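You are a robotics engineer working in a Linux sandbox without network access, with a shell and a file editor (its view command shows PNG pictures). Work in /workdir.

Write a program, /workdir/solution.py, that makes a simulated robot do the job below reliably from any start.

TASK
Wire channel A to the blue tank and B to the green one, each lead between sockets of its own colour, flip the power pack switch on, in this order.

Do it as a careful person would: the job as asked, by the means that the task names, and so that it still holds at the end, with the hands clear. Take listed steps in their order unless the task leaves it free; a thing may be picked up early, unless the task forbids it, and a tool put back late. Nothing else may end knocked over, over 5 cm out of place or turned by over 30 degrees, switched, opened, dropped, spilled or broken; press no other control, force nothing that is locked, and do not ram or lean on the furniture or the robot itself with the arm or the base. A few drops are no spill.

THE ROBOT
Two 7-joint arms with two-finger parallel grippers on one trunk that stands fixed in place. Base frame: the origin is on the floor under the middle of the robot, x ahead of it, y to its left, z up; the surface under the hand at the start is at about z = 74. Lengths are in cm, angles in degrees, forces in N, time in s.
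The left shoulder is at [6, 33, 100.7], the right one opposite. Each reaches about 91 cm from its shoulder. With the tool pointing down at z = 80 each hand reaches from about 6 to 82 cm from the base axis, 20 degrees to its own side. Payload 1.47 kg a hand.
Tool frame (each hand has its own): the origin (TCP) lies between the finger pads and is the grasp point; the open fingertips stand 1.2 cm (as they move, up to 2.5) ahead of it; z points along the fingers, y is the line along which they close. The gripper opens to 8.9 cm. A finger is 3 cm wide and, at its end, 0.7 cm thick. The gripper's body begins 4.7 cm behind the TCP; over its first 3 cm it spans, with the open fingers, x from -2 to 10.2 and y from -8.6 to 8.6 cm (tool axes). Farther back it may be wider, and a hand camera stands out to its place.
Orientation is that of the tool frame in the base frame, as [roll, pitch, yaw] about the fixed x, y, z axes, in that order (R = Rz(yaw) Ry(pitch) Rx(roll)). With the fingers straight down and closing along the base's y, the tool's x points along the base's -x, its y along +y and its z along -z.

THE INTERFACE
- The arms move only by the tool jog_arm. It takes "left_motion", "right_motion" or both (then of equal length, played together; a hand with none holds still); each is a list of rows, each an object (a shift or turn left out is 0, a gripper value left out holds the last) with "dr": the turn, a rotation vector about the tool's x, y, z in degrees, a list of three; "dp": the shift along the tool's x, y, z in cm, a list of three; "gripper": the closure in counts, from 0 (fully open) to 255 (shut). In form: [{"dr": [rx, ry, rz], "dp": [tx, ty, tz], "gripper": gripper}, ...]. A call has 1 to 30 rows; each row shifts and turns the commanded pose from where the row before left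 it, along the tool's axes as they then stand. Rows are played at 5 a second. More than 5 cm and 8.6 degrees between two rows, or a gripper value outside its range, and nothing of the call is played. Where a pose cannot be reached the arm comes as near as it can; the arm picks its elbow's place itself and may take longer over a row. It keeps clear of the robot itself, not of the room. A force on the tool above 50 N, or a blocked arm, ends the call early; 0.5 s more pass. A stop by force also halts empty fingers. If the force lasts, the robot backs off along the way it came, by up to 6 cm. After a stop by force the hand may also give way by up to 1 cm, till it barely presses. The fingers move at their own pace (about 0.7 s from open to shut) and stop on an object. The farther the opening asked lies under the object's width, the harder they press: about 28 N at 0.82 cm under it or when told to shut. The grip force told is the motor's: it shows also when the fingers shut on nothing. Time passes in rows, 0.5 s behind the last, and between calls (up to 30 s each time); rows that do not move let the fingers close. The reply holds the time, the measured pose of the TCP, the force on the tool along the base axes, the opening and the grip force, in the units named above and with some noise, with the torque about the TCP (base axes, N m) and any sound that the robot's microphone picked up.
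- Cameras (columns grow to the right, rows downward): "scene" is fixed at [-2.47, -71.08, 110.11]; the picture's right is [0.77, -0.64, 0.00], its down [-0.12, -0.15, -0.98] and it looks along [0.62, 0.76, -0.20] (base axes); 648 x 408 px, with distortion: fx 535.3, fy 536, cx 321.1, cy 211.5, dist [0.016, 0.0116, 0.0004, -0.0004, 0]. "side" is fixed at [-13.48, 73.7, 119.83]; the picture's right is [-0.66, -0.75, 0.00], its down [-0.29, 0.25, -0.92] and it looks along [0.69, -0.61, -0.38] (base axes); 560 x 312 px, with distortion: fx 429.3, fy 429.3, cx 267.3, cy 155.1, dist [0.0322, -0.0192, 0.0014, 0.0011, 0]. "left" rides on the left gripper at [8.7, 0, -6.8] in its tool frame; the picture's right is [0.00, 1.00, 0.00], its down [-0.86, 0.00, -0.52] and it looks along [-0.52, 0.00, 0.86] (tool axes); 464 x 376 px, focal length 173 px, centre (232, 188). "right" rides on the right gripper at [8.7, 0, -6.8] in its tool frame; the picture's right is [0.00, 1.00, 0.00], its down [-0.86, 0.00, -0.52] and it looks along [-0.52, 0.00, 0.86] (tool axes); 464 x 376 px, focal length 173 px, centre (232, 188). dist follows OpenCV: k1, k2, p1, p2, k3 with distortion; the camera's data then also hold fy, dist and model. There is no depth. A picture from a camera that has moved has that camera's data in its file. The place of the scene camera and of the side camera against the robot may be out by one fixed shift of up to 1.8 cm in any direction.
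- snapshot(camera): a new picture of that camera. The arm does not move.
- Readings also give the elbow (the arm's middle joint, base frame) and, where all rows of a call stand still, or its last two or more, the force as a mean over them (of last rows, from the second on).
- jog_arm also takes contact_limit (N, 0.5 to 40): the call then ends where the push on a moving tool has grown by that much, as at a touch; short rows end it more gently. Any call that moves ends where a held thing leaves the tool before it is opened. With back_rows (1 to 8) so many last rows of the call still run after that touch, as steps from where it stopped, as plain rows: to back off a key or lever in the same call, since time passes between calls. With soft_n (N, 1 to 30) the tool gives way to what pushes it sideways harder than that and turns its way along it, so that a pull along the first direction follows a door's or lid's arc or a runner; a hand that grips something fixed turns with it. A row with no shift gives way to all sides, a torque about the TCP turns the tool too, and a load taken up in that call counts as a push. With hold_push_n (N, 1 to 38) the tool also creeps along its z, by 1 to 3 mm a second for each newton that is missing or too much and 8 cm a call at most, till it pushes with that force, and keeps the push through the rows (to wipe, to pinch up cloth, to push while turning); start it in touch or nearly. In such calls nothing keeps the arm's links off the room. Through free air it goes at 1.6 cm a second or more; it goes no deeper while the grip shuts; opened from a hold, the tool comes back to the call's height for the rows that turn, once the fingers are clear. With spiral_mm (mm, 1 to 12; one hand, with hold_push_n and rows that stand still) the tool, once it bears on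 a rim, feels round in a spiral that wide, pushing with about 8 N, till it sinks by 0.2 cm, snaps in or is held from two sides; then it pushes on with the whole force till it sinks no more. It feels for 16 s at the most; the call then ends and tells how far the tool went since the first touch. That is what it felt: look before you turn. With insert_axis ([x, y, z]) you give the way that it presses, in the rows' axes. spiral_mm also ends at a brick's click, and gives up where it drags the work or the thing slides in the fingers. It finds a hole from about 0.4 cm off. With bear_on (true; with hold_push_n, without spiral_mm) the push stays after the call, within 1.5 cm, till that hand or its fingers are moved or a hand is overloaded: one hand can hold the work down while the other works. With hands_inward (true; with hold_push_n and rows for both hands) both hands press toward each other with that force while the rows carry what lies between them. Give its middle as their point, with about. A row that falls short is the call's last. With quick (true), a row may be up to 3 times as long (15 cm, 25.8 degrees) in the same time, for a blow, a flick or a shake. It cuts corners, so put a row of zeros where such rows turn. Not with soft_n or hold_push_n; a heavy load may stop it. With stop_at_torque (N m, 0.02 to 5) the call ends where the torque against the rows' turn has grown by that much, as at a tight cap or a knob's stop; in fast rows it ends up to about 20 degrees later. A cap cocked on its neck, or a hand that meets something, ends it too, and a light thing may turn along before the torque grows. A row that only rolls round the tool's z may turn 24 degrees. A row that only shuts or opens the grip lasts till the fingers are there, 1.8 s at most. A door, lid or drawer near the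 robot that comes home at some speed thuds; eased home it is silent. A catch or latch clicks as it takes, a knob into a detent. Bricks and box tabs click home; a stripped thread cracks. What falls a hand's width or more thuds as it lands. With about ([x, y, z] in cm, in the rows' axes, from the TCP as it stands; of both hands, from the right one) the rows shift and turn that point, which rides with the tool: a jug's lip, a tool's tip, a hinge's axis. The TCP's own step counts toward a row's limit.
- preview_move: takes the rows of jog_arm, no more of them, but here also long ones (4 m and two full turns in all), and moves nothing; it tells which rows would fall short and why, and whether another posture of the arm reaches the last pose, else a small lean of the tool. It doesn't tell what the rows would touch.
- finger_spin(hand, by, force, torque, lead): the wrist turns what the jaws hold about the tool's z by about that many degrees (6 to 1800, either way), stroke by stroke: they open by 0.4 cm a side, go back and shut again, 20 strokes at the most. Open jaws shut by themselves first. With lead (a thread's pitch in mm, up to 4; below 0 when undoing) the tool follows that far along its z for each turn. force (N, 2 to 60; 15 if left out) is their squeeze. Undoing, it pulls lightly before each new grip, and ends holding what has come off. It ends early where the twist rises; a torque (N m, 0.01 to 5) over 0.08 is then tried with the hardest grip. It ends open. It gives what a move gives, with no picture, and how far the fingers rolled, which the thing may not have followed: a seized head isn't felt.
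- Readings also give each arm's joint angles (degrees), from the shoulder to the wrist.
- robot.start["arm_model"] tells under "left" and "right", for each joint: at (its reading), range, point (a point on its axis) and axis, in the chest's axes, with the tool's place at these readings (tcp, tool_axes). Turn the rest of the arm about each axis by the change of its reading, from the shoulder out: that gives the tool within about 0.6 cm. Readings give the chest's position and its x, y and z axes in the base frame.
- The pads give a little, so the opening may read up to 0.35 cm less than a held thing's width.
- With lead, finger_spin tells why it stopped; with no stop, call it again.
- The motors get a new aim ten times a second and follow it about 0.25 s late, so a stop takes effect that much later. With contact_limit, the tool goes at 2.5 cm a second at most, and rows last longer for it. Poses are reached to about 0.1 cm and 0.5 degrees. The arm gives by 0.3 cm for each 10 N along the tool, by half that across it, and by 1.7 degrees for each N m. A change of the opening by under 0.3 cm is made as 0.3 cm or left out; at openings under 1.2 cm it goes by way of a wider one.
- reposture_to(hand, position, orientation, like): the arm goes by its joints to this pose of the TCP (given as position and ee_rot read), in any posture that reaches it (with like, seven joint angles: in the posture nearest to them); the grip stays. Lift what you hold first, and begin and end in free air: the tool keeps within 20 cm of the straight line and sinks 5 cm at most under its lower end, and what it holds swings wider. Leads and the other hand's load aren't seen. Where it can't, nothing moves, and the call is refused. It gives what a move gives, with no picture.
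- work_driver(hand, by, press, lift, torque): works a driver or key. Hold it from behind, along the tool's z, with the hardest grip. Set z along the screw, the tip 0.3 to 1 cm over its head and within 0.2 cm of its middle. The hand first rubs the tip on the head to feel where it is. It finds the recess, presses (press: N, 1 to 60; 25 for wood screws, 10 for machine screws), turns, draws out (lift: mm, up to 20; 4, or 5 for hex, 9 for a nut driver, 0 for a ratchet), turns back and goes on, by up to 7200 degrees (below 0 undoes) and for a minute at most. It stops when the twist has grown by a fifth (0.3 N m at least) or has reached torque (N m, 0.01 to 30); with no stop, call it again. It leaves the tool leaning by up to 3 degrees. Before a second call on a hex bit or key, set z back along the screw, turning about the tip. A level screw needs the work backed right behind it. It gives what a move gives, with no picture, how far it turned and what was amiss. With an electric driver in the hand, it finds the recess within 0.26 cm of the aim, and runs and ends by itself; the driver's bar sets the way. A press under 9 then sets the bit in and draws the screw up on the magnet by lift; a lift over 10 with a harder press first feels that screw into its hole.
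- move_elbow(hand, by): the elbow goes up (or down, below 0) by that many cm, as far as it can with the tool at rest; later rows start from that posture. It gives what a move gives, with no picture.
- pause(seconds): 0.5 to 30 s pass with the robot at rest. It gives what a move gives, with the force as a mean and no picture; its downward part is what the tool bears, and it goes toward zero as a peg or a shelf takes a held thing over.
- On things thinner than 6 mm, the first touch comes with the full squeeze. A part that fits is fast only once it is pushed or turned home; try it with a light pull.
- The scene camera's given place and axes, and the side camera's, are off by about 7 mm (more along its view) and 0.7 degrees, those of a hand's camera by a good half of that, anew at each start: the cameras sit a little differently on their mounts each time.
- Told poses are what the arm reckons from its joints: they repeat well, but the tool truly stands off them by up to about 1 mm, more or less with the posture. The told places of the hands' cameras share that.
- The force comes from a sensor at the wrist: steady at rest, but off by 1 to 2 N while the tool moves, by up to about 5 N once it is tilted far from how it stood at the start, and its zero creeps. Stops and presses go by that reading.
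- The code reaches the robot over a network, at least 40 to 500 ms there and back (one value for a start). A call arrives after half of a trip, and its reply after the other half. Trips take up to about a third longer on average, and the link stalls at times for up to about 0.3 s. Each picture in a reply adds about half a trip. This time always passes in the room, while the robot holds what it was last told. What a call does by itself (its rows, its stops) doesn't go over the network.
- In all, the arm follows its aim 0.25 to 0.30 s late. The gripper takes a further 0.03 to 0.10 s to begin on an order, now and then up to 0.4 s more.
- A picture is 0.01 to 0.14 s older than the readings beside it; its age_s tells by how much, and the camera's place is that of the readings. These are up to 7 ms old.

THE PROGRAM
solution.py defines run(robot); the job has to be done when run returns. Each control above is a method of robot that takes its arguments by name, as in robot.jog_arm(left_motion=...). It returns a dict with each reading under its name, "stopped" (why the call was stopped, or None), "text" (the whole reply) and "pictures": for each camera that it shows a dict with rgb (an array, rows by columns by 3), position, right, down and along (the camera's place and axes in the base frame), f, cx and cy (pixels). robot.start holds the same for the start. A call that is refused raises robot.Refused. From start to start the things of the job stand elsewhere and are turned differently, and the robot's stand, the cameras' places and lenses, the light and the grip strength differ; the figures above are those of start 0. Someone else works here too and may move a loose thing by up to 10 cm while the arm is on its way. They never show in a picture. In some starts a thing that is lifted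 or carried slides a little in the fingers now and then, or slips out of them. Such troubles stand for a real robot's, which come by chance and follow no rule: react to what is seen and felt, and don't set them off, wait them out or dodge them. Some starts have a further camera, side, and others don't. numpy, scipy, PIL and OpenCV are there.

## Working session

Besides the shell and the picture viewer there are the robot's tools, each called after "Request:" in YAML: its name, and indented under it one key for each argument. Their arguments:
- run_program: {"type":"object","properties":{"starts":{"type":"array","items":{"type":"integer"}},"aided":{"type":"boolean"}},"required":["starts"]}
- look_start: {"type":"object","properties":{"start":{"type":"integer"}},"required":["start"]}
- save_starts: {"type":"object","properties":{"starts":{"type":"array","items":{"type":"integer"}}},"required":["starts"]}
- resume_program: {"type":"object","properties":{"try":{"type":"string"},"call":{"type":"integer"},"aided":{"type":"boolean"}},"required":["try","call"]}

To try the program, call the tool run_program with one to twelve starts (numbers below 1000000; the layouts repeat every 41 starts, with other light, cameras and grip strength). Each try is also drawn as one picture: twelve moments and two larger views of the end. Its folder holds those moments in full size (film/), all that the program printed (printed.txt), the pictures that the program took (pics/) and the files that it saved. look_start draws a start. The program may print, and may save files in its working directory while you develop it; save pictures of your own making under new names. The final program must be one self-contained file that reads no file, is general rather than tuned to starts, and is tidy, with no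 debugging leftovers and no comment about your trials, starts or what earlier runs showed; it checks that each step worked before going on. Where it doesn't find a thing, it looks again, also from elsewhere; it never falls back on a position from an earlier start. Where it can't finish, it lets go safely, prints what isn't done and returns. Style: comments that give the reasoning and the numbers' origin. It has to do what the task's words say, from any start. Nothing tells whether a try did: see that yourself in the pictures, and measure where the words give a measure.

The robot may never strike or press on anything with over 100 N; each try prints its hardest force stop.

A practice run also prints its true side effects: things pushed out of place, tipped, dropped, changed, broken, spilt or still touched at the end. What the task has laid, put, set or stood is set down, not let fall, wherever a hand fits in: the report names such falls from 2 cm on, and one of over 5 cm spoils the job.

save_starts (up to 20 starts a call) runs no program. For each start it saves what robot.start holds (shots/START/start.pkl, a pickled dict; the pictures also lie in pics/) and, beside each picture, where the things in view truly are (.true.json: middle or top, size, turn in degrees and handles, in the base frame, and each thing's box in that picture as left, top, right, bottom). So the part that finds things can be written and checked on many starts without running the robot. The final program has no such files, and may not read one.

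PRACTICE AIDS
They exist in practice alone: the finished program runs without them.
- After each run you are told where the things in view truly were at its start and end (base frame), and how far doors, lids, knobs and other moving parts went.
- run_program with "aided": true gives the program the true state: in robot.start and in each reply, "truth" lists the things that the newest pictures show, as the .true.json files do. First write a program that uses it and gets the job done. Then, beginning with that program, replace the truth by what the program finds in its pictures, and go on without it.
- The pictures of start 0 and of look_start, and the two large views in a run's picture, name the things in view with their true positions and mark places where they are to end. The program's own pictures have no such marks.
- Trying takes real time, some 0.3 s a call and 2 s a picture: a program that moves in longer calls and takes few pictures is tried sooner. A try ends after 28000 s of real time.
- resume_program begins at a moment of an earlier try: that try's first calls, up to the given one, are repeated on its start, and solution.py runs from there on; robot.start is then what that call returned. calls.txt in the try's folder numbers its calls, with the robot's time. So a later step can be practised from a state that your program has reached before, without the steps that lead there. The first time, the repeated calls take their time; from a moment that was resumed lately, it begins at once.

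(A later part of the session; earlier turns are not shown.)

View /workdir/view/a.png

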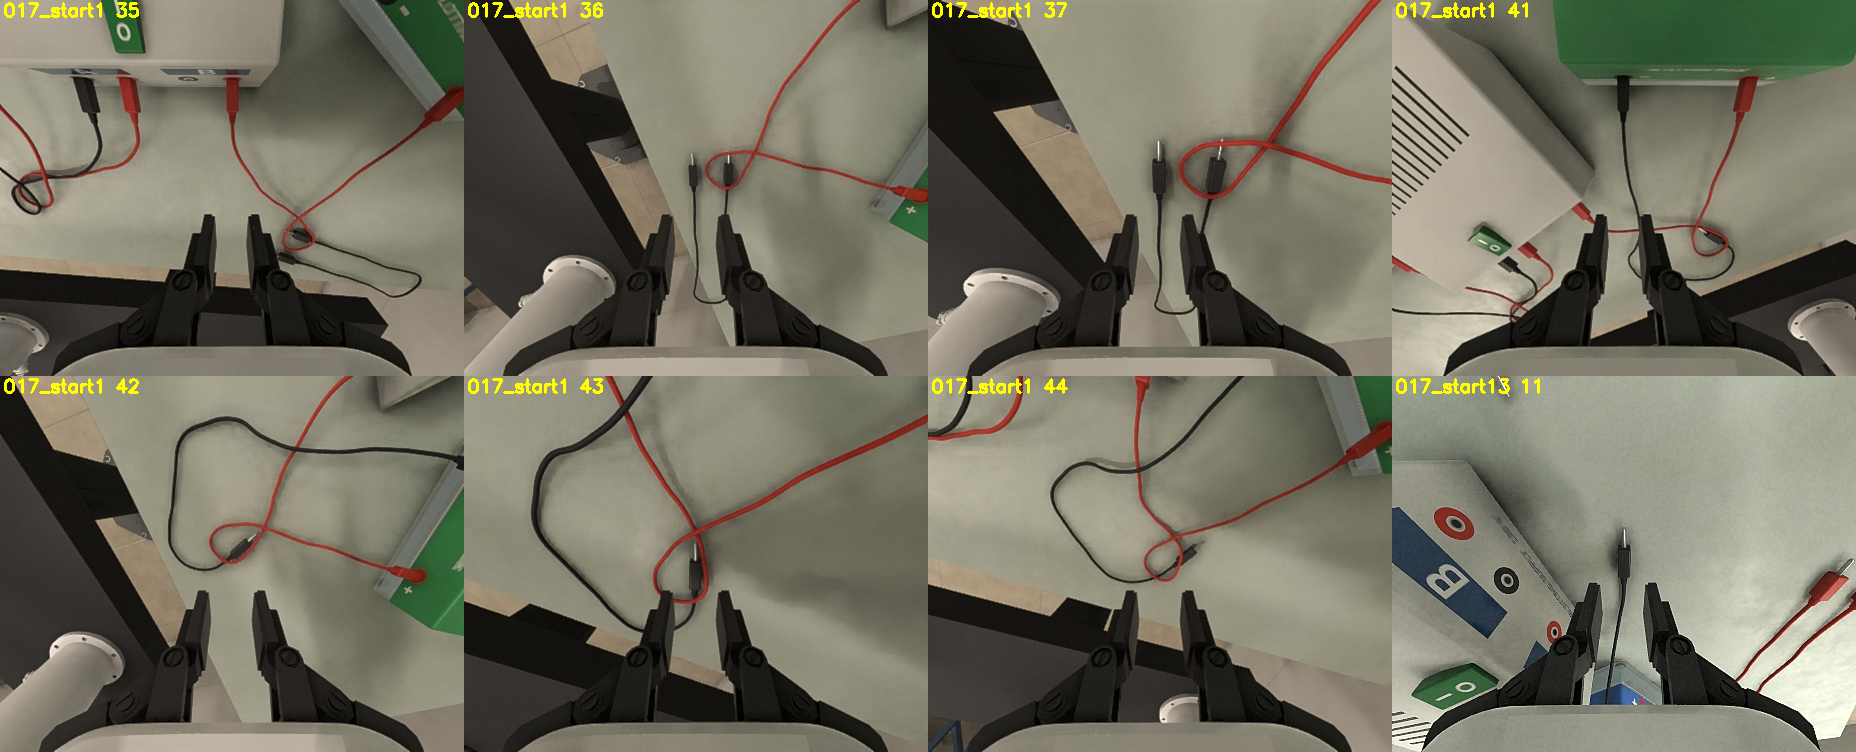

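```bash
cd /workdir && cat src/00_head.py src/10_geom.py src/20_view.py
```

```text
"""Wire a twin power pack to two blotting tanks, then switch it on.

Each hand works on its own side. It takes a plug from above, with its camera over
the pin, looks at pin and socket in one picture and pushes the plug home by feel.
Everything is found with the hand cameras, which are calibrated first.

Lengths are in cm, angles in degrees, forces in N. The sizes of the things were
measured in calibrated pictures; those of the gripper are from its data and outline.
"""
from contextlib import suppress
from dataclasses import dataclass, field
from functools import cache
from itertools import product

import cv2
import numpy as np
from scipy.ndimage import map_coordinates
from scipy.optimize import least_squares, linear_sum_assignment, minimize
from scipy.signal import find_peaks
from scipy.spatial.transform import Rotation

UP = np.array([0.0, 0.0, 1.0])
TABLE = 74.0                    # height of the bench, from the robot's data

# A socket is a flat coloured ring round a hole, at one height on pack and tanks.
SOCKET_Z = TABLE + 4.8
RING_OUTER, RING_INNER, HOLE = 0.95, 0.47, 0.25     # radii
PACK_SOCKETS = [("A", "black", 7.1), ("A", "red", 2.9), ("B", "black", -2.9), ("B", "red", -7.1)]
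TANK_SOCKETS = [("black", 6.0), ("red", -6.0)]      # to the left of the front's middle
LID_BOTTOM = TABLE + 3.7        # a tank is coloured from here up
ROCKER_Z = TABLE + 9.7          # middle of the rocker's face
ROCKER_BACK = 2.3               # its pivot, behind the pack's front

# A plug is a square bar with a pin in front and a tapered boot behind.
BODY_LENGTH, BODY_WIDTH, PIN_LENGTH, BOOT_LENGTH = 3.0, 1.2, 1.7, 1.0
PLUG_Z = TABLE + BODY_WIDTH / 2
PIN_TIP = np.array([BODY_LENGTH / 2 + PIN_LENGTH, 0, 0])       # from the body's centre

TIP = 2.5           # nearly shut fingertips stand this far ahead of the TCP
FINGER_HALF = 1.5   # half a finger's width
WIDE = 8.9          # the full opening
TILT = 10.0         # lifts the camera over the cases, and costs little pad on the plug
HIGH = TABLE + 13.5     # fingertips at this height clear the tanks' handles by 3 cm
CARRY = SOCKET_Z + 0.5  # just over the cables that leave the sockets, so a slip falls little
STAND_OFF = 7.3     # with a held pin this far from a case, the camera sees the socket
CLOSE = 0.8         # a pin this far from a case is sure not to touch it yet
GIVE = np.array([0.04, 0.02, 0.02])     # cm that a held pin yields to 1 N: along it, sideways, up
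TUG = 5.0           # a pull on a lead that does not yet drag a tank


class Trouble(Exception):
    """A step did not work; the message says which."""


# ---------------------------------------------------------------- geometry

def ahead(yaw):
    """The level unit vector of a heading."""
    return np.array([np.cos(np.radians(yaw)), np.sin(np.radians(yaw)), 0.0])


def level_axes(yaw):
    """Rows: along the heading, to its left, up."""
    return np.array([ahead(yaw), ahead(yaw + 90), UP])


def wrap(angle, middle=0.0):
    """The same angle, within half a turn of middle."""
    return (angle - middle + 180) % 360 - 180 + middle


def box(xs, ys, zs):
    """All points with these coordinates: a box's corners, or a grid."""
    return np.array(list(product(xs, ys, zs)), float)


def hull_distance(corners, points):
    """Signed distance of 2D points from the convex hull of corners; below 0 inside."""
    hull = corners[cv2.convexHull(corners.astype(np.float32), returnPoints=False)[:, 0]]
    sides = np.roll(hull, -1, axis=0) - hull
    normals = np.c_[sides[:, 1], -sides[:, 0]] / np.linalg.norm(sides, axis=1)[:, None]
    return (points @ normals.T - (hull * normals).sum(1)).max(-1)


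def make_pose(tips, yaw, tilt=TILT, lean=0.0):
    """A hand's pose: the point between the shut fingertips and three angles.

    yaw is the heading of the camera's side, tilt swings the fingers toward that
    heading, and lean rolls the hand about it.
    """
    return np.r_[tips, yaw, lean, tilt]


def shifted(pose, shift):
    return pose + np.r_[shift, 0, 0, 0]


def raised(pose, height=HIGH):
    return shifted(pose, (height - pose[2]) * UP)


def sweep(poses, shift, turn):
    """Poses along straight lines through the given ones, at most a shift and a turn apart."""
    path = [poses[0]]
    for start, end in zip(poses, poses[1:]):
        change = end - start
        count = int(max(np.linalg.norm(change[:3]) / shift, np.linalg.norm(change[3:]) / turn)) + 1
        path += list(np.linspace(start, end, count + 1)[1:])
    return path


def tool_frame(pose):
    """The TCP and the tool's axes (columns) of a pose."""
    axes = Rotation.from_euler("ZXY", pose[3:] * [1, 1, -1], degrees=True).as_matrix()
    axes = axes * [1, -1, -1]
    return pose[:3] - TIP * axes[:, 2], axes


def gripper_parts(opening):
    """Corner points of the gripper's convex parts, in the tool frame.

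    Each finger rides on a parallelogram of 5.5 cm links, so its knuckle stands far
    out even when the jaws are nearly shut.
    """
    def joint(y, z):
        return box((-1.5, 1.5), (y - 0.8, y + 0.8), (z - 0.8, z + 0.8))

    pad = opening / 2
    swing = np.arcsin((pad - 0.9) / 5.5)
    tip = 5.5 * np.cos(swing) - 3.0
    inner, outer = joint(pad + 1.1, tip - 4.6), joint(pad + 2.6, tip - 6.1)
    knuckle = joint(3.5 + 5 * np.sin(swing + 0.33), 5 * np.cos(swing + 0.33) - 9.1)
    half = [box((-1.5, 1.5), (pad, pad + 0.8), (tip - 4.2, tip)),
            box((-0.9, 0.9), (pad, pad + 1.5), (tip - 4.2, tip - 1.3)),
            np.r_[inner, outer, joint(2.0, -7.6)],
            np.r_[outer, knuckle, joint(3.5, -9.1)]]
    body = np.r_[box((-2.2, 2.2), (-4.2, 4.2), (-4.5,)), box((-3.8, 3.8), (-5.3, 5.3), (-9.0,))]
    return half + [part * [1, -1, 1] for part in half] + [body]


@cache
def hand_points(opening):
    """Points all over the gripper, its camera and the box on its back, in the tool frame."""
    parts = gripper_parts(opening) + [box((7.2, 11.4), (-2.1, 2.1), (-9.9, -5.7)),
                                      box((-7, 4), (-3, 3), (-18, -10))]
    mixes = np.linspace(0, 0.5, 4)[:, None, None, None]
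    points = [(mixes * part + (1 - mixes) * part[:, None]).reshape(-1, 3) for part in parts]
    return np.unique((np.concatenate(points) * 4).round(), axis=0) / 4


# ---------------------------------------------------------------- the things

# A plug's convex parts in its own axes: body, boot with the cable's stiff end, pin.
PLUG_PARTS = [box((-1.5, 1.5), (-0.6, 0.6), (-0.6, 0.6)),
              np.r_[box((-1.5,), (-0.36, 0.36), (-0.2, 0.2)), box((-3.2,), (-0.15, 0.15), (-0.2, 0))],
              box((1.5, 3.2), (-0.2, 0.2), (-0.2, 0.2))]


@dataclass(eq=False)
class Case:
    """The pack or a tank. Its own axes: into its front, to the left, up."""
    name: str
    size: tuple                 # depth, width, height
    place: np.ndarray = None    # x and y of the middle of its front, heading into it
    sockets: list = field(default_factory=list)

    def to_base(self, points, place=None):
        """Points given in the case's axes (heights from the floor), in the base frame."""
        x, y, yaw = self.place if place is None else place
        return np.asarray(points) @ level_axes(yaw) + [x, y, 0]

    def to_own(self, points):
        return (points - [*self.place[:2], 0]) @ level_axes(self.place[2]).T

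    def corners(self, place=None, bottom=TABLE, margin=0.0):
        depth, width, height = self.size
        half = width / 2 + margin
        return self.to_base(
            box((-margin, depth + margin), (-half, half), (bottom, TABLE + height)), place)

    def distance(self, points):
        """Distance from the case, from what stands on its top and from its plugs."""
        depth, width, height = self.size
        top = TABLE + height
        knob = ROCKER_BACK if self.name == "pack" else depth / 2    # rocker or handle
        solids = [((0, -width / 2, TABLE), (depth, width / 2, top)),
                  ((knob - 1.6, -2.6, top), (knob + 1.6, 2.6, top + 1.2))]
        solids += [((-BODY_LENGTH - BOOT_LENGTH, s.left - 0.6, SOCKET_Z - 0.6),
                    (0, s.left + 0.6, SOCKET_Z + 0.6)) for s in self.sockets if s.plug]
        own = self.to_own(points)
        return np.min([np.linalg.norm(own - np.clip(own, low, high), axis=-1)
                       for low, high in solids], axis=0)


@dataclass(eq=False)
class Socket:
    case: Case
    name: str
    colour: str
    left: float                 # from the middle of the front
    plug: object = None         # the plug that is home in it

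    def mouth(self, place=None):
        return self.case.to_base([0, self.left, SOCKET_Z], place)

    def seated(self):
        """The centre of a plug that is home in it."""
        return self.case.to_base([-BODY_LENGTH / 2, self.left, SOCKET_Z])

    def overhangs(self, plug):
        """Whether a lead in this socket would hang over a plug on the bench."""
        into, left, _ = self.case.to_own(plug.centre)
        return into > -10 and abs(left - self.left) < 4.5


@dataclass(eq=False)
class Plug:
    colour: str
    centre: np.ndarray          # of the body
    yaw: float                  # where the pin points
    score: float = 0.0          # how well it matched the picture, up to about 1
    missed: int = 0             # looks at its place since it was last seen there

    def distance(self, points):
        """Distance from the plug, taken as a round bar; below 0 inside."""
        own = (points - self.centre) @ level_axes(self.yaw).T
        return np.linalg.norm(own - np.clip(own, [-1.5, 0, 0], [2, 0, 0]), axis=-1) - BODY_WIDTH / 2


@dataclass
class Grip:
    """How a plug sits in a hand."""
    pose: np.ndarray            # of the hand when it took the plug
    opening: float              # of the jaws before they shut
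    square: bool                # a level plug in the usual grip: fit to be plugged in
    centre: np.ndarray = None   # of the plug, in the tool frame
    axes: np.ndarray = None     # of the plug (rows), in the tool frame

    def to_tool(self, points):
        return self.centre + np.asarray(points) @ self.axes

    def facing(self, socket, offset, lean):
        """The hand's pose that puts the pin's tip at an offset (in, left, up) from a socket."""
        yaw = socket.case.place[2]
        pose = make_pose(socket.mouth() + offset @ level_axes(yaw), yaw, lean=lean)
        tcp, axes = tool_frame(pose)
        return shifted(pose, pose[:3] - tcp - axes @ self.to_tool(PIN_TIP))


# ---------------------------------------------------------------- pictures

# The hand camera as specified: its place, and the columns right, down and along.
CAMERA_PLACE = np.array([8.65, 0.0, -6.8])
CAMERA_AXES = Rotation.from_euler("xyz", [-31.15, 0, 90], degrees=True).as_matrix()

# Straight pieces of one open finger's outline (tool frame), with a count of samples.
# Walking along them in the picture, the dark finger is on the right.
FINGER_EDGES = [((1.499, -5.211, 0.201), (1.513, -5.194, 0.950), 6),
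                ((1.455, -5.020, 1.118), (1.454, -4.720, 1.118), 3),
                ((1.100, -4.492, 1.142), (-1.100, -4.492, 1.133), 12),
                ((-1.380, -4.432, 0.799), (-1.412, -4.446, -2.001), 16),
                ((1.050, -6.969, -4.244), (1.018, -6.372, -3.613), 12)]


class Camera:
    """A hand's pinhole camera. error is its mount's shift and turn, in its own axes."""

    def __init__(self, picture):
        self.focal = picture["f"]
        self.centre = np.array([picture["cx"], picture["cy"]]) - 0.5    # in pixel indices
        self.error = np.zeros(6)

    def mount(self):
        turn = Rotation.from_rotvec(self.error[3:], degrees=True).as_matrix()
        return CAMERA_PLACE + CAMERA_AXES @ self.error[:3], CAMERA_AXES @ turn

    def project(self, points):
        """Pixels of points given in the tool frame."""
        place, axes = self.mount()
        seen = (points - place) @ axes
        return self.focal * seen[..., :2] / np.maximum(seen[..., 2:], 0.5) + self.centre

    def finger_outline(self, shifts=0.0):
        """Pixels on both open fingers' outlines, and the outward normals there."""
        points = np.concatenate([np.linspace(a, b, n) for a, b, n in FINGER_EDGES])
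        ways = np.concatenate([[np.subtract(b, a)] * n for a, b, n in FINGER_EDGES])
        points = np.r_[points, points * [1, -1, 1]] - shifts
        pixels = self.project(points)
        ways = self.project(points + 0.01 * np.r_[ways, ways * [-1, 1, -1]]) - pixels
        ways /= np.linalg.norm(ways, axis=-1, keepdims=True)
        return pixels, ways[..., ::-1] * [1, -1]

    def search_mount(self, rgb):
        """Shift the mount to where the fingers' outline has most contrast, coarse to fine."""
        grey = np.log(rgb.max(2) + np.float32(20))
        for step, count, reach in ((0.15, 12, 3.0), (0.04, 5, 1.5)):
            smooth = cv2.GaussianBlur(grey, (0, 0), reach / 2)
            line = step * np.arange(-count, count + 1)
            shifts = box(line, line, line)
            pixels, normals = self.finger_outline((shifts @ CAMERA_AXES.T)[:, None])
            outside, inside = (sample(smooth, pixels + s * normals) for s in (reach, -reach))
            self.error[:3] += shifts[np.minimum(outside - inside, 1.0).mean(1).argmax()]

    def finger_edges(self, rgb):
        """The outline as seen, to a fraction of a pixel, and which samples are sound."""
        pixels, normals = self.finger_outline()
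        steps = np.arange(-4, 4.01, 0.25)
        lines = pixels[:, None] + steps[:, None] * normals[:, None]
        grey = cv2.GaussianBlur(rgb.mean(2), (0, 0), 0.7)
        slope = np.gradient(sample(grey, lines, order=3), axis=1)
        weight = np.clip(slope - slope.max(1, keepdims=True) / 2, 1e-9, None)
        found = pixels + (weight @ steps / weight.sum(1))[:, None] * normals
        return found, (slope.max(1) > 2) & within(rgb, pixels, 4)


def sample(image, pixels, order=1):
    return map_coordinates(image, [pixels[..., 1], pixels[..., 0]], order=order, mode="nearest")


def within(image, pixels, margin=0):
    size = np.array(image.shape[1::-1])
    return ((pixels >= margin) & (pixels <= size - 1 - margin)).all(-1)


def disc(diameter):
    size = int(diameter) | 1
    return cv2.getStructuringElement(cv2.MORPH_ELLIPSE, (size, size))


def tint(rgb, colour):
    """How strongly pixels are red, green or blue: near 0 for grey, over 0.2 for the paints."""
    red, green, blue = np.moveaxis(rgb.astype(np.float32), -1, 0)
    excess = {"red": red - np.maximum(green, blue), "green": green - np.maximum(red, blue),
              "blue": blue - (red + green) / 2}[colour]
    return excess / (red + green + blue + 30)    # the 30 quiets the grain in dark places


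class View:
    """A hand camera's picture, with the tool's frame at that moment."""

    def __init__(self, camera, rgb, tcp, axes, opening):
        self.camera, self.rgb, self.tcp, self.axes, self.opening = camera, rgb, tcp, axes, opening

    def eye(self):
        return self.tcp + self.axes @ self.camera.mount()[0]

    def project(self, points):
        return self.camera.project((points - self.tcp) @ self.axes)

    def drop(self, pixels, z):
        """Where the rays through these pixels meet the level plane at height z."""
        flat = (np.asarray(pixels, float) - self.camera.centre) / self.camera.focal
        rays = np.insert(flat, 2, 1.0, axis=-1) @ (self.axes @ self.camera.mount()[1]).T
        eye = self.eye()
        return eye + rays * (z - eye[2]) / np.minimum(rays[..., 2:], -0.05)

    def clear(self):
        """Mask of the pixels that the gripper does not cover."""
        mask = np.ones(self.rgb.shape[:2], np.uint8)
        for part in gripper_parts(self.opening):
            outline = self.camera.project(part).round().astype(np.int32)
            cv2.fillConvexPoly(mask, cv2.convexHull(outline), 0)
        return cv2.erode(mask, disc(5), borderValue=0)

    def unwarp(self, points, image=None):
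        """The picture, or a mask of its size, sampled at a 2D grid of points in space."""
        image = self.rgb if image is None else image
        pixels = self.project(points).astype(np.float32)
        return cv2.remap(image.astype(np.float32), pixels, None, cv2.INTER_LINEAR)


def plane(origin, across, down, columns, rows):
    """A grid of points in space: origin + column * across + row * down."""
    return origin + columns[None, :, None] * across + rows[:, None, None] * down


# ---------------------------------------------------------------- finding the cases

def paint_edge(view, colour):
    """Pixels on the edge of the largest patch of a paint, but not where something cuts it off."""
    mask = (tint(cv2.GaussianBlur(view.rgb, (0, 0), 0.8), colour) > 0.11).astype(np.uint8)
    mask = cv2.morphologyEx(cv2.morphologyEx(mask, cv2.MORPH_CLOSE, disc(7)),    # cables, letters
                            cv2.MORPH_OPEN, disc(7))
    contours = cv2.findContours(mask, cv2.RETR_EXTERNAL, cv2.CHAIN_APPROX_NONE)[0]
    pixels = max(contours, key=cv2.contourArea, default=np.zeros((0, 1, 2), int))[:, 0]
    return pixels[sample(cv2.erode(view.clear(), disc(3)), pixels, order=0) > 0]


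def find_tank(tank, views):
    """A tank's place, from its lid's silhouette fitted to the paint; None if it doesn't fit."""
    view, edge = max(((view, paint_edge(view, tank.name)) for view in views),
                     key=lambda item: len(item[1]))
    outline = view.drop(edge, TABLE + tank.size[2])[:, :2]
    if len(edge) < 100 or cv2.contourArea(outline.astype(np.float32)) < 150:    # a lid has 260 cm2
        return None

    def misfit(place):
        return hull_distance(view.project(tank.corners(place, LID_BOTTOM)), edge)

    limits = np.array([np.inf, np.inf, 80])     # the sockets face the robot
    fit = min((least_squares(misfit, [*outline.mean(0) - 5 * ahead(yaw)[:2], yaw],
                             bounds=(-limits, limits), loss="cauchy") for yaw in (-40, 0, 40)),
              key=lambda result: result.cost)
    return fit.x if np.median(np.abs(fit.fun)) < 2.5 else None


def pack_front():
    """Points on the pack (own axes) and their colours: labels, rings and rocker on grey."""
    front = box((0,), np.arange(-9.9, 10, 0.6), SOCKET_Z + np.arange(-1.5, 4, 0.6))
    top = box(np.arange(1, 4, 0.6), np.arange(-3, 3.1, 0.6), (ROCKER_Z,))
    points = np.r_[front, top]
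    left, above = points[:, 1], points[:, 2] - SOCKET_Z
    colours = np.full(points.shape, 1.0, np.float32)
    colours[(np.abs(np.abs(left) - 5) < 3.5) & (np.abs(above - 2.6) < 1)] = 0.35, 0.5, 0.75
    colours[(points[:, 0] > 0) & (np.abs(left) < 1)] = 0.3, 0.8, 0.4
    for _, colour, middle in PACK_SOCKETS:
        ring = np.hypot(left - middle, above) < RING_OUTER
        colours[ring] = (1, 0.45, 0.45) if colour == "red" else 0.4
    return points, colours


def find_pack(pack, views):
    """The pack's place: where on the bench its front matches best. None if nowhere well."""
    points, colours = pack_front()
    masks = [view.clear() for view in views]

    def match(spots, yaw):
        front = spots[:, None] + points @ level_axes(yaw)
        total, weight = 0.0, 0.3        # the 0.3 counts against a front that is barely seen
        for view, mask in zip(views, masks):
            shown = view.unwarp(front, mask) * ((spots - view.eye()) @ ahead(yaw) > 6)[:, None]
            total += shown.mean(1) * correlation(view.unwarp(front), colours, shown[..., None])
            weight += shown.mean(1)
        return total / weight

    def mismatch(place):
        return -match(np.array([[place[0], place[1], 0]]), place[2])[0]

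    spots = box(range(38, 82), range(-26, 27), (0,))
    guesses = [np.r_[spots[match(spots, yaw).argmax(), :2], yaw] for yaw in range(-36, 37, 6)]
    place, cost = min((refine(mismatch, guess, [0.5, 0.5, 3]) for guess in guesses),
                      key=lambda result: result[1])
    return place if cost < -0.5 else None


def correlation(seen, model, weight):
    """Weighted normalised correlation over the last two axes: points and channels."""
    weight = weight + np.float32(1e-6)
    seen, model = (a - (a * weight).sum(-2, keepdims=True) / weight.sum(-2, keepdims=True)
                   for a in (seen, model))
    both, first, second = ((a * b * weight).sum((-1, -2))
                           for a, b in ((seen, model), (seen, seen), (model, model)))
    return both / np.sqrt(first * second + 1e-9)


def refine(cost, guess, steps):
    """The nearest minimum of a cost, and its value."""
    simplex = np.r_[np.zeros((1, len(steps))), np.eye(len(steps))]
    fit = minimize(lambda scaled: cost(guess + scaled * steps), simplex[0], method="Nelder-Mead",
                   options={"initial_simplex": simplex, "xatol": 0.05, "fatol": 1e-3})
    return guess + fit.x * steps, fit.fun


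def find_ring(view, socket, reach):
    """The pixel of an empty socket's middle, within reach of where it is expected, or None."""
    yaw, step, radius = socket.case.place[2], 0.04, RING_OUTER + 0.2
    sight = socket.mouth() - view.eye()
    if sight @ ahead(yaw) < 0.2 * np.linalg.norm(sight):    # the front is seen edge-on
        return None
    half, margin = int(radius / step), int(reach / step)
    line = step * np.arange(-half - margin, half + margin + 1)
    front = plane(socket.mouth(), ahead(yaw - 90), -UP, line, line)
    rgb = view.unwarp(front)
    # Red and black rings both lack green and blue; the fronts all have one of them.
    light = rgb[..., 1] + rgb[..., 2]
    away = np.hypot(*np.meshgrid(line[margin:-margin], line[margin:-margin]))
    ring = (away < RING_OUTER) & (away > RING_INNER)
    model = cv2.GaussianBlur(1 - (ring | (away < HOLE)).astype(np.float32), (0, 0), 1.5)
    scores = cv2.matchTemplate(light, model, cv2.TM_CCOEFF_NORMED,
                               mask=(away < radius).astype(np.float32))
    shown = cv2.matchTemplate(view.unwarp(front, view.clear()), ring.astype(np.float32),
                              cv2.TM_CCORR) / ring.sum()
    scores = np.where((shown > 0.97) & np.isfinite(scores), scores, 0)
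    row, column = np.unravel_index(scores.argmax(), scores.shape)
    if scores[row, column] < 0.6 or not 0 < min(row, column) <= max(row, column) < 2 * margin:
        return None
    paint = rgb[row:row + len(ring), column:column + len(ring)][ring].mean(0)
    if (tint(paint, "red") > 0.06) != (socket.colour == "red"):
        return None
    return view.project(front[row + half, column + half])


def align(view, socket):
    """Correct a case's place by its empty rings in a view. Tells whether this socket's is seen."""
    case, before = socket.case, socket.case.place
    # Seen steeply from above, a ring that stands a little farther off seems far higher up.
    for farther in (0, 1, -0.8, 2.2):
        case.place = before + farther * ahead(before[2])
        rings = {other: find_ring(view, other, 2.0) for other in case.sockets if not other.plug}
        if rings[socket] is not None:
            break
    else:
        case.place = before
        return False

    def misfit(place):
        # This ring decides the position; the others and the old place only the heading.
        return np.concatenate(
            [(view.project(other.mouth(place)) - pixel) / (0.1 if other is socket else 1.0)
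             for other, pixel in rings.items() if pixel is not None]
            + [(place - case.place) / [1, 1, 2]])

    case.place = least_squares(misfit, case.place, loss="soft_l1").x
    return True


def calibrate(camera, views, cases=()):
    """Fit a camera's mount, and the cases' places, to its open-handed views.

    The fingers fix the mount's shift. Rings seen from several sides fix its turn.
    """
    for reach in (1.2, 0.5):
        edges = [camera.finger_edges(view.rgb) for view in views]
        rings = [(view, socket, find_ring(view, socket, reach))
                 for view in views for case in cases for socket in case.sockets]
        rings = [ring for ring in rings if ring[2] is not None]
        before = np.array([case.place for case in cases]).reshape(-1, 3)

        def misfit(values):
            camera.error, bloom, places = values[:6].copy(), values[6], values[7:].reshape(-1, 3)
            for case, place in zip(cases, places):
                case.place = place.copy()
            pixels, normals = camera.finger_outline()
            # Each term is divided by its scatter; bloom is how far light eats into dark edges.
            return np.concatenate(
                [(((pixels - found) * normals).sum(1) + bloom)[sound] / 0.4
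                 for found, sound in edges]
                + [(view.project(socket.mouth()) - pixel) / 0.4 for view, socket, pixel in rings]
                + [camera.error[3:] / 0.3, [bloom / 0.15], ((places - before) / [1, 1, 3]).ravel()])

        misfit(least_squares(misfit, np.r_[camera.error, 0, before.ravel()], loss="soft_l1").x)
```

```bash
cd /workdir && cat src/30_plugs.py src/40_hand.py src/50_bench.py
```

```text
# ---------------------------------------------------------------- finding the plugs

class TopView:
    """A picture redrawn as seen from straight above, true to scale at one height.

    shown masks the cells that the camera sees. paint holds, for each colour of lead,
    how surely a cell shows it (0 to 1), and cables marks thin lines of either.
    """
    CELL = 0.125

    def __init__(self, view, middle, reach, solids, edge=0.0):
        self.eye = view.eye()
        line = np.arange(-reach, reach, self.CELL)
        self.points = plane(middle, ahead(0), ahead(90), line, line)
        # Seen flatter than 30 degrees, a plug's height smears its outline too much.
        sight = self.points - self.eye
        steep = -sight[..., 2] > 0.5 * np.linalg.norm(sight, axis=-1)
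        clear = view.unwarp(self.points, view.clear()) > 0.99
        self.shown = (steep & clear & (self.points[..., 0] > edge)).astype(np.uint8)
        for solid in solids:
            cv2.fillConvexPoly(self.shown, cv2.convexHull(self.cells(self.shadow(solid))), 0)
        rgb = cv2.GaussianBlur(view.unwarp(self.points), (0, 0), 0.7)
        # The bench's own colour near each cell: the opening removes the pins' glints.
        bench = cv2.morphologyEx(rgb * self.shown[..., None], cv2.MORPH_OPEN, disc(0.8 / self.CELL))
        bench = cv2.dilate(bench, np.ones((round(3 / self.CELL),) * 2)) + 1
        red = np.clip(tint(rgb, "red") / 0.2 - 0.3, 0, 1)
        # Shadows keep over half of the bench's brightness, black plastic about a quarter.
        black = np.clip((0.7 - rgb.max(2) / bench.max(2)) / 0.35, 0, 1) * np.clip(1 - 3 * red, 0, 1)
        self.paint = {"red": red * self.shown, "black": black * self.shown}
        # Cables of both colours lack green; unlike shadows they are thin, so a closing fills them.
        filled = cv2.morphologyEx(rgb[..., 1], cv2.MORPH_CLOSE, disc(1.1 / self.CELL))
        self.cables = (rgb[..., 1] < 0.68 * filled).astype(np.uint8)

    def shadow(self, points):
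        """Where points in space appear in this plane."""
        sight = points - self.eye
        depth = self.points[0, 0, 2] - self.eye[2]
        return (self.eye + sight * depth / np.minimum(sight[..., 2:], -0.3))[..., :2]

    def cells(self, points):
        """Column and row of points in this plane."""
        return ((points[..., :2] - self.points[0, 0, :2]) / self.CELL).round().astype(np.int32)

    def at(self, layer, points):
        """A layer's values at points in this plane; 0 outside it."""
        cells = self.cells(points)
        return sample(layer, cells, order=0) * within(layer, cells)

    def shows(self, plug):
        """Whether the camera sees nearly all of the place of this plug."""
        outline = box(np.linspace(-2.5, 2.5, 9), (-0.8, 0, 0.8), (0,))
        return self.at(self.shown, plug.centre + outline @ level_axes(plug.yaw)).mean() > 0.85

    def matcher(self, colour, near):
        """A function that tells how well a plug at (x, y, yaw) matches what is seen near here."""
        window = np.linalg.norm(self.points[..., :2] - near[:2], axis=-1) < 4.2
        points, shown = self.points[window][:, :2], self.shown[window]
        seen = self.paint[colour][window]

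        def match(place):
            centre = [place[0], place[1], self.points[0, 0, 2]]
            body, tail, pin = (hull_distance(self.shadow(centre + part @ level_axes(place[2])),
                                             points) for part in PLUG_PARTS)
            away = np.minimum(body, tail)
            around = np.clip((0.8 - np.minimum(away, pin)) / 0.2, 0, 1)
            model = np.clip(0.5 - away / 0.25, 0, 1)
            agreement = correlation(seen[:, None], model[:, None], (around * shown)[:, None])
            # A shadow can have a plug's shape, but not its depth of colour.
            return agreement * min(1.0, 1.5 * (seen @ model) / (model.sum() + 1))

        return match

    def plugs(self, colour):
        """The plugs of a colour that lie in this plane, best first."""
        thick = cv2.morphologyEx(self.paint[colour], cv2.MORPH_OPEN, disc(0.85 / self.CELL))
        thick = cv2.GaussianBlur(thick, (0, 0), 0.7 / self.CELL)
        peaks = (thick == cv2.dilate(thick, disc(1.6 / self.CELL))) & (thick > 0.25) & (thick < 0.97)
        found = []
        for seed in self.points[peaks][np.argsort(-thick[peaks])][:16]:
            match = self.matcher(colour, seed)
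            yaw = max(range(0, 360, 20), key=lambda yaw: match([*seed[:2], yaw]))
            place, cost = min((refine(lambda place: -match(place), np.r_[seed[:2], yaw + flip],
                                      [0.3, 0.3, 8]) for flip in (0, 180)), key=lambda fit: fit[1])
            found.append(Plug(colour, np.r_[place[:2], seed[2]], wrap(place[2]), -cost))
        plugs = []
        for plug in sorted(found, key=lambda plug: -plug.score):
            if plug.score > 0.55 and all(other.distance(plug.centre) > 0.3 for other in plugs):
                plugs.append(plug)
        return [plug for plug in plugs if self.shows(plug)]


def find_edge(views, limit):
    """The x of the bench's near edge: the last line before limit with a step in colour all along."""
    xs = np.arange(12, limit, 0.5)
    grid = plane(TABLE * UP, ahead(0), ahead(90), xs, np.arange(-40.0, 41))
    tone = np.concatenate([np.log(view.unwarp(grid) + 10) for view in views])
    tone = np.dstack([tone.mean(2) / 8, tone[..., 0] - tone[..., 1]])    # hue counts most
    steps = np.percentile(np.linalg.norm(tone[:, 2:] - tone[:, :-2], axis=2), 35, axis=0)
    lines = find_peaks(steps, height=0.035, distance=5)[0]      # grain gives about 0.01
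    return xs[lines[-1] + 1] if len(lines) else None


def count_plugs(tops, colour):
    """The plugs of a colour that these views agree on, best supported first."""
    sightings = [top.plugs(colour) for top in tops]

    def support(plug):
        return sum(max((other.score - 0.4 for other in seen if other.distance(plug.centre) < 0.5),
                       default=-0.2 * top.shows(plug)) for top, seen in zip(tops, sightings))

    plugs = []
    for plug in sorted(sum(sightings, []), key=lambda plug: -plug.score):
        if support(plug) > 0.3 and all(other.distance(plug.centre) > 0.5 for other in plugs):
            plugs.append(plug)
    return sorted(plugs, key=support, reverse=True)


def unlikeness(first, second):
    """How far two plugs are from lying alike; 5 cm count as much as 60 degrees."""
    return (np.sum((first.centre - second.centre) ** 2) / 25
            + (wrap(first.yaw - second.yaw) / 60) ** 2)


def pair_up(plugs):
    """Four plugs of a colour as two leads, the left one first.

    A lead lies doubled, so its plugs are side by side and its loop is behind them.
    """
    a, b, c, d = plugs
    leads = min(([[a, b], [c, d]], [[a, c], [b, d]], [[a, d], [b, c]]),
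                key=lambda leads: sum(unlikeness(*lead) for lead in leads))
    return sorted(leads, key=lambda lead: -sum((p.centre - 12 * ahead(p.yaw))[1] for p in lead))


def follow(plugs, top):
    """Update known plugs from a new view, each by the sighting most like it. Returns those seen."""
    updated = []
    for colour in {plug.colour for plug in plugs}:
        known, seen = [plug for plug in plugs if plug.colour == colour], top.plugs(colour)
        for plug in known:
            plug.missed += top.shows(plug)
        # A plug may also stay unseen, but the longer it is missed the farther it may have gone.
        costs = [[unlikeness(plug, other) + 10 * max(0.85 - other.score, 0) for other in seen]
                 + [1 + 9 * plug.missed] * len(known) for plug in known]
        for plug, choice in zip(known, linear_sum_assignment(costs)[1]):
            if choice < len(seen):
                plug.centre, plug.yaw, plug.missed = seen[choice].centre, seen[choice].yaw, 0
                updated.append(plug)
    return updated


def is_seated(view, socket):
    """Whether a view from above shows a plug standing straight out of this socket."""
    yaw, margin = socket.case.place[2], 8       # the case's place may be 8 mm out
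    across, out = np.arange(-2, 2.05, 0.1), np.arange(0, 5.3, 0.1)
    top = plane(socket.mouth() + BODY_WIDTH / 2 * UP, ahead(yaw - 90), -ahead(yaw), across, out)
    beside = np.abs(across) > np.where(out < BODY_LENGTH, BODY_WIDTH / 2, 0.25)[:, None]
    model = cv2.GaussianBlur(beside.astype(np.float32), (0, 0), 1)[margin:-margin, margin:-margin]
    return cv2.matchTemplate(view.unwarp(top)[..., 1], model, cv2.TM_CCOEFF_NORMED).max() > 0.6


def slide_in_hand(view, grip):
    """How far a held plug's front face seems to be ahead of where it was gripped, or None."""
    along = np.arange(-1.0, 1.5, 0.02)
    # The camera sees the front face's lower edge against the bench, beside the pin.
    edge = plane(np.array([BODY_LENGTH, 0, -BODY_WIDTH]) / 2, ahead(0), ahead(90),
                 along, np.array([-0.42, -0.34, 0.34, 0.42]))
    green = view.unwarp(view.tcp + grip.to_tool(edge) @ view.axes.T)[..., 1].mean(0)
    dark, light = np.percentile(green, [10, 90])
    if light < 1.6 * dark or green[0] > (dark + light) / 2:
        return None
    return along[np.argmax(green > (dark + light) / 2)]


# ---------------------------------------------------------------- the hands

class Hand:
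    """One arm with its gripper and camera. Both hands share the newest readings."""

    def __init__(self, robot, readings, name):
        self.robot, self.readings, self.name = robot, readings, name
        self.side = 1 if name == "left" else -1
        self.camera = Camera(robot.start["pictures"][name])

    def read(self, key):
        return np.array(self.readings[f"{self.name}_{key}"], float)

    def frame(self):
        axes = Rotation.from_euler("xyz", self.read("ee_rot"), degrees=True).as_matrix()
        return self.read("position"), axes

    def within_wrist(self, yaw):
        """The heading as the wrist can reach it: its dead spot is behind, on the outside."""
        return wrap(yaw, -25 * self.side)

    def pose(self):
        tcp, axes = self.frame()
        yaw, lean, tilt = Rotation.from_matrix(axes * [1, -1, -1]).as_euler("ZXY", degrees=True)
        return make_pose(tcp + TIP * axes[:, 2], self.within_wrist(yaw), -tilt, lean)

    def rows(self, poses):
        poses = [np.r_[pose[:3], self.within_wrist(pose[3]), pose[4:]] for pose in poses]
        # With the TCP's own swing, 4 cm and 6.8 degrees keep a row within its limits.
        frames = [tool_frame(pose) for pose in sweep([self.pose()] + poses, 4, 6.8)]
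        return [{"dp": ((end - start) @ axes).tolist(),
                 "dr": Rotation.from_matrix(axes.T @ turned).as_rotvec(degrees=True).tolist()}
                for (start, axes), (end, turned) in zip(frames, frames[1:])]

    def note(self, reply):
        self.readings.update(reply, heard=reply.get("heard") or "")

    def play(self, rows, **options):
        """Play rows, 30 to a call. Tells whether they ran to their end."""
        for first in range(0, len(rows), 30):
            motion = {f"{self.name}_motion": rows[first:first + 30]}
            self.note(self.robot.jog_arm(**motion, **options))
            if self.readings["stopped"]:
                return False
        return True

    def is_at(self, pose):
        miss = self.pose() - pose
        return np.linalg.norm(miss[:3]) < 0.8 and np.abs(wrap(miss[3:])).max() < 4

    def move(self, *poses, **options):
        """Go through poses. Tells whether the hand arrived."""
        return self.play(self.rows(poses), **options) and self.is_at(poses[-1])

    def rise(self):
        if self.pose()[2] < HIGH - 1:
            self.move(raised(self.pose()))

    def travel(self, pose):
        """Go, above everything on the bench, to a high pose. Tells whether the hand arrived."""
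        self.rise()
        if not self.move(pose):
            tcp, axes = tool_frame(pose)
            angles = Rotation.from_matrix(axes).as_euler("xyz", degrees=True)
            with suppress(self.robot.Refused):      # another posture of the arm may reach it
                self.note(self.robot.reposture_to(hand=self.name, position=tcp.tolist(),
                                                  orientation=angles.tolist()))
        return self.is_at(pose)

    def park(self):
        """Go where the hand is out of the other's way and out of its pictures."""
        self.travel(make_pose([36, 42 * self.side, 100], -90 * self.side))

    def nudge(self, shift, step=1.0, **options):
        """Shift the commanded pose along the base axes: finer than move, and right under load."""
        count = int(np.linalg.norm(shift) / step) + 1
        return self.play([{"dp": (shift @ self.frame()[1] / count).tolist()}] * count, **options)

    def holds(self):
        return self.read("opening") > 0.25 and self.read("grip_force") > 5

    def grip(self, opening):
        self.play([{"gripper": round(255 * (1 - opening / WIDE))}])

    def release(self, opening):
        """Open the jaws and draw them off a plug the way they point."""
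        self.grip(opening)
        self.nudge(-1.5 * self.frame()[1][:, 2], 2.0)

    def look(self):
        rgb = self.robot.snapshot(camera=self.name)["pictures"][self.name]["rgb"]
        return View(self.camera, rgb, *self.frame(), float(self.read("opening")))


# ---------------------------------------------------------------- what is known of the bench

class Bench:
    """The places of the things, kept up to date by looking, and the plans that follow from them."""

    def __init__(self):
        self.pack = Case("pack", (18.0, 21.0, 9.2))
        self.pack.sockets = [Socket(self.pack, *socket) for socket in PACK_SOCKETS]
        self.tanks = [Case(name, (12.2, 21.4, 9.4)) for name in ("blue", "green")]
        for tank in self.tanks:
            tank.sockets = [Socket(tank, tank.name, *socket) for socket in TANK_SOCKETS]
        self.cases = [self.pack] + self.tanks
        self.edge = None        # x of the bench's near edge
        self.loose = []         # the plugs that are in no socket
        self.tops = []          # the latest views of the bench, newest first

    def find_cases(self, views, cases):
        """Place these cases anew. Tells whether all of them were found."""
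        places = [(find_pack if case is self.pack else find_tank)(case, views) for case in cases]
        for case, place in zip(cases, places):
            if place is not None:
                case.place = place
        return all(place is not None for place in places)

    def top_view(self, view):
        solids = [case.corners(margin=0.3) for case in self.cases]
        solids += [socket.seated() + 1.4 * PLUG_PARTS[0] @ level_axes(case.place[2])
                   for case in self.cases for socket in case.sockets if socket.plug]
        eye = view.eye()
        top = TopView(view, np.r_[eye[:2], PLUG_Z], min(1.6 * (eye[2] - TABLE), 45), solids,
                      self.edge + 0.3)
        self.tops = [top] + self.tops[:11]
        return top

    def observe(self, hand):
        """Look from where the hand is. Returns the loose plugs that were seen."""
        return follow(self.loose, self.top_view(hand.look()))

    def clutter(self, points):
        """1 where a cable lay when the place was last seen, or where it never was seen."""
        taken = np.ones(points.shape[:-1])
        for top in reversed(self.tops):
            taken = np.where(top.at(top.shown, points), top.at(top.cables, points), taken)
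        return taken

    def room(self, points):
        """Distance from the nearest case."""
        return np.min([case.distance(points) for case in self.cases], axis=0)

    def clearance(self, pose, opening, plug):
        """How near a hand at this pose comes to the cases, or to other plugs than this."""
        tcp, axes = tool_frame(pose)
        points = tcp + hand_points(opening) @ axes.T
        return min(thing.distance(points).min()
                   for thing in self.cases + self.loose if thing is not plug)

    def plan_grip(self, plug):
        """The best grip on a plug that touches nothing else, or None."""
        options = []
        for opening, along in product((3.0, 2.0), (-0.25, 1.0, 2.0, -1.8)):
            # Where the fingers come down and shut, less the plug's own shadow.
            sides = np.arange(1.3, opening / 2 + 1.0, 0.12)
            swept = box(along + np.arange(-1.7, 1.8, 0.12), np.r_[sides, -sides], (0,))
            cables = self.clutter(plug.centre + swept @ level_axes(plug.yaw)).mean()
            gap = 0.42 if cables > 0.02 else 0.12       # over the bench, and over a cable
            for tilt, lean in product((TILT, 0, 20, 30), (0, 10, -10, 16, -16, 21, -21)):
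                slope, roll = np.sin(np.radians([tilt, abs(lean)]))
                height = gap + FINGER_HALF * slope + (opening / 2 + 0.75) * roll
                # How far the higher finger reaches down the plug's side, where it does most.
                bite = BODY_WIDTH - height - 0.6 * roll + min(along + 1.1, 1.1) * slope
                tips = np.r_[(plug.centre + along * ahead(plug.yaw))[:2], TABLE + height]
                square = (along, tilt, lean, gap) == (-0.25, TILT, 0, 0.12)
                cost = 4 * cables + abs(along) / 10 + tilt / 200 - opening / 50 - bite - square
                if bite > 0.2:
                    options.append((cost, Grip(make_pose(tips, plug.yaw, tilt, lean), opening, square)))
        options.sort(key=lambda option: option[0])
        return next((grip for _, grip in options
                     if self.clearance(grip.pose, grip.opening, plug) > 0.45), None)

    def free_spot(self, plug, near, yaw):
        """A bare place for a plug with room for the hand all round, close to a point."""
        spots = box(np.arange(self.edge + 6, 80), near[1] + np.arange(-20, 21), (PLUG_Z,))
        spots = spots[self.room(spots + 4 * UP) > 5]
        patch = box(np.arange(-4, 4.6, 0.25), np.arange(-3.25, 3.3, 0.25), (0,)) @ level_axes(yaw)
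        cost = (300 * self.clutter(spots[:, None] + patch).mean(1)
                + 5 * np.maximum(11 - self.room(spots), 0)
                + 10 * sum(np.maximum(4 - other.distance(spots), 0)
                           for other in self.loose if other is not plug)
                + np.linalg.norm(spots[:, :2] - near[:2], axis=1))
        return spots[cost.argmin()]

    def gaps(self, poses, grip):
        """How near a hand and the plug in it come to the cases, all along a way."""
        boot = [-BODY_LENGTH / 2 - BOOT_LENGTH, 0, 0]
        points = np.r_[hand_points(1.6), grip.to_tool([*PLUG_PARTS[0], boot])]
        return np.array([self.room(tcp + points @ axes.T).min()
                         for tcp, axes in map(tool_frame, sweep(poses, 1.5, 12))])

    def risk(self, poses, grip):
        """A cost for a way that grows steeply as the gaps shrink under 1.5 cm."""
        return np.sum(np.maximum(1.5 - self.gaps(poses, grip), 0) ** 3)

    def plan_route(self, grip, start, goal):
        """Poses that carry a plug to a goal low over the bench, bending away from the cases."""
        start, end = raised(start, max(start[2], CARRY)), raised(goal, max(goal[2], CARRY))

        def route(back):
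            bends = [shifted(pose, [-back, 0, 0]) for pose in (start, end) if back]
            return [start, *bends, end]

        back = min((0, 2, 4, 7, 10, 14), key=lambda back: back / 50 + self.risk(route(back), grip))
        return route(back) + [goal]

    def plan_approach(self, grip, socket):
        """The offset from which to look at a socket and go toward it, and the hand's lean.

        Where another case or its plugs are in the way, the hand comes in higher or from
        the side, and rolls about the pin, which is round.
        """
        def cost(option):
            offset, lean = option
            way = [grip.facing(socket, stage, lean)
                   for stage in (offset, [-CLOSE, 0, offset[2]], [-CLOSE, 0, 0])]
            return self.risk(way, grip) + abs(offset[1]) / 30 + offset[2] / 8 + abs(lean) / 60

        offsets = box((-STAND_OFF,), (0, 2.5, -2.5, 5, -5, 7.5, -7.5), (0.5, 2.2))
        return min(product(offsets, (0, 15, -15, 30, -30)), key=cost)
```

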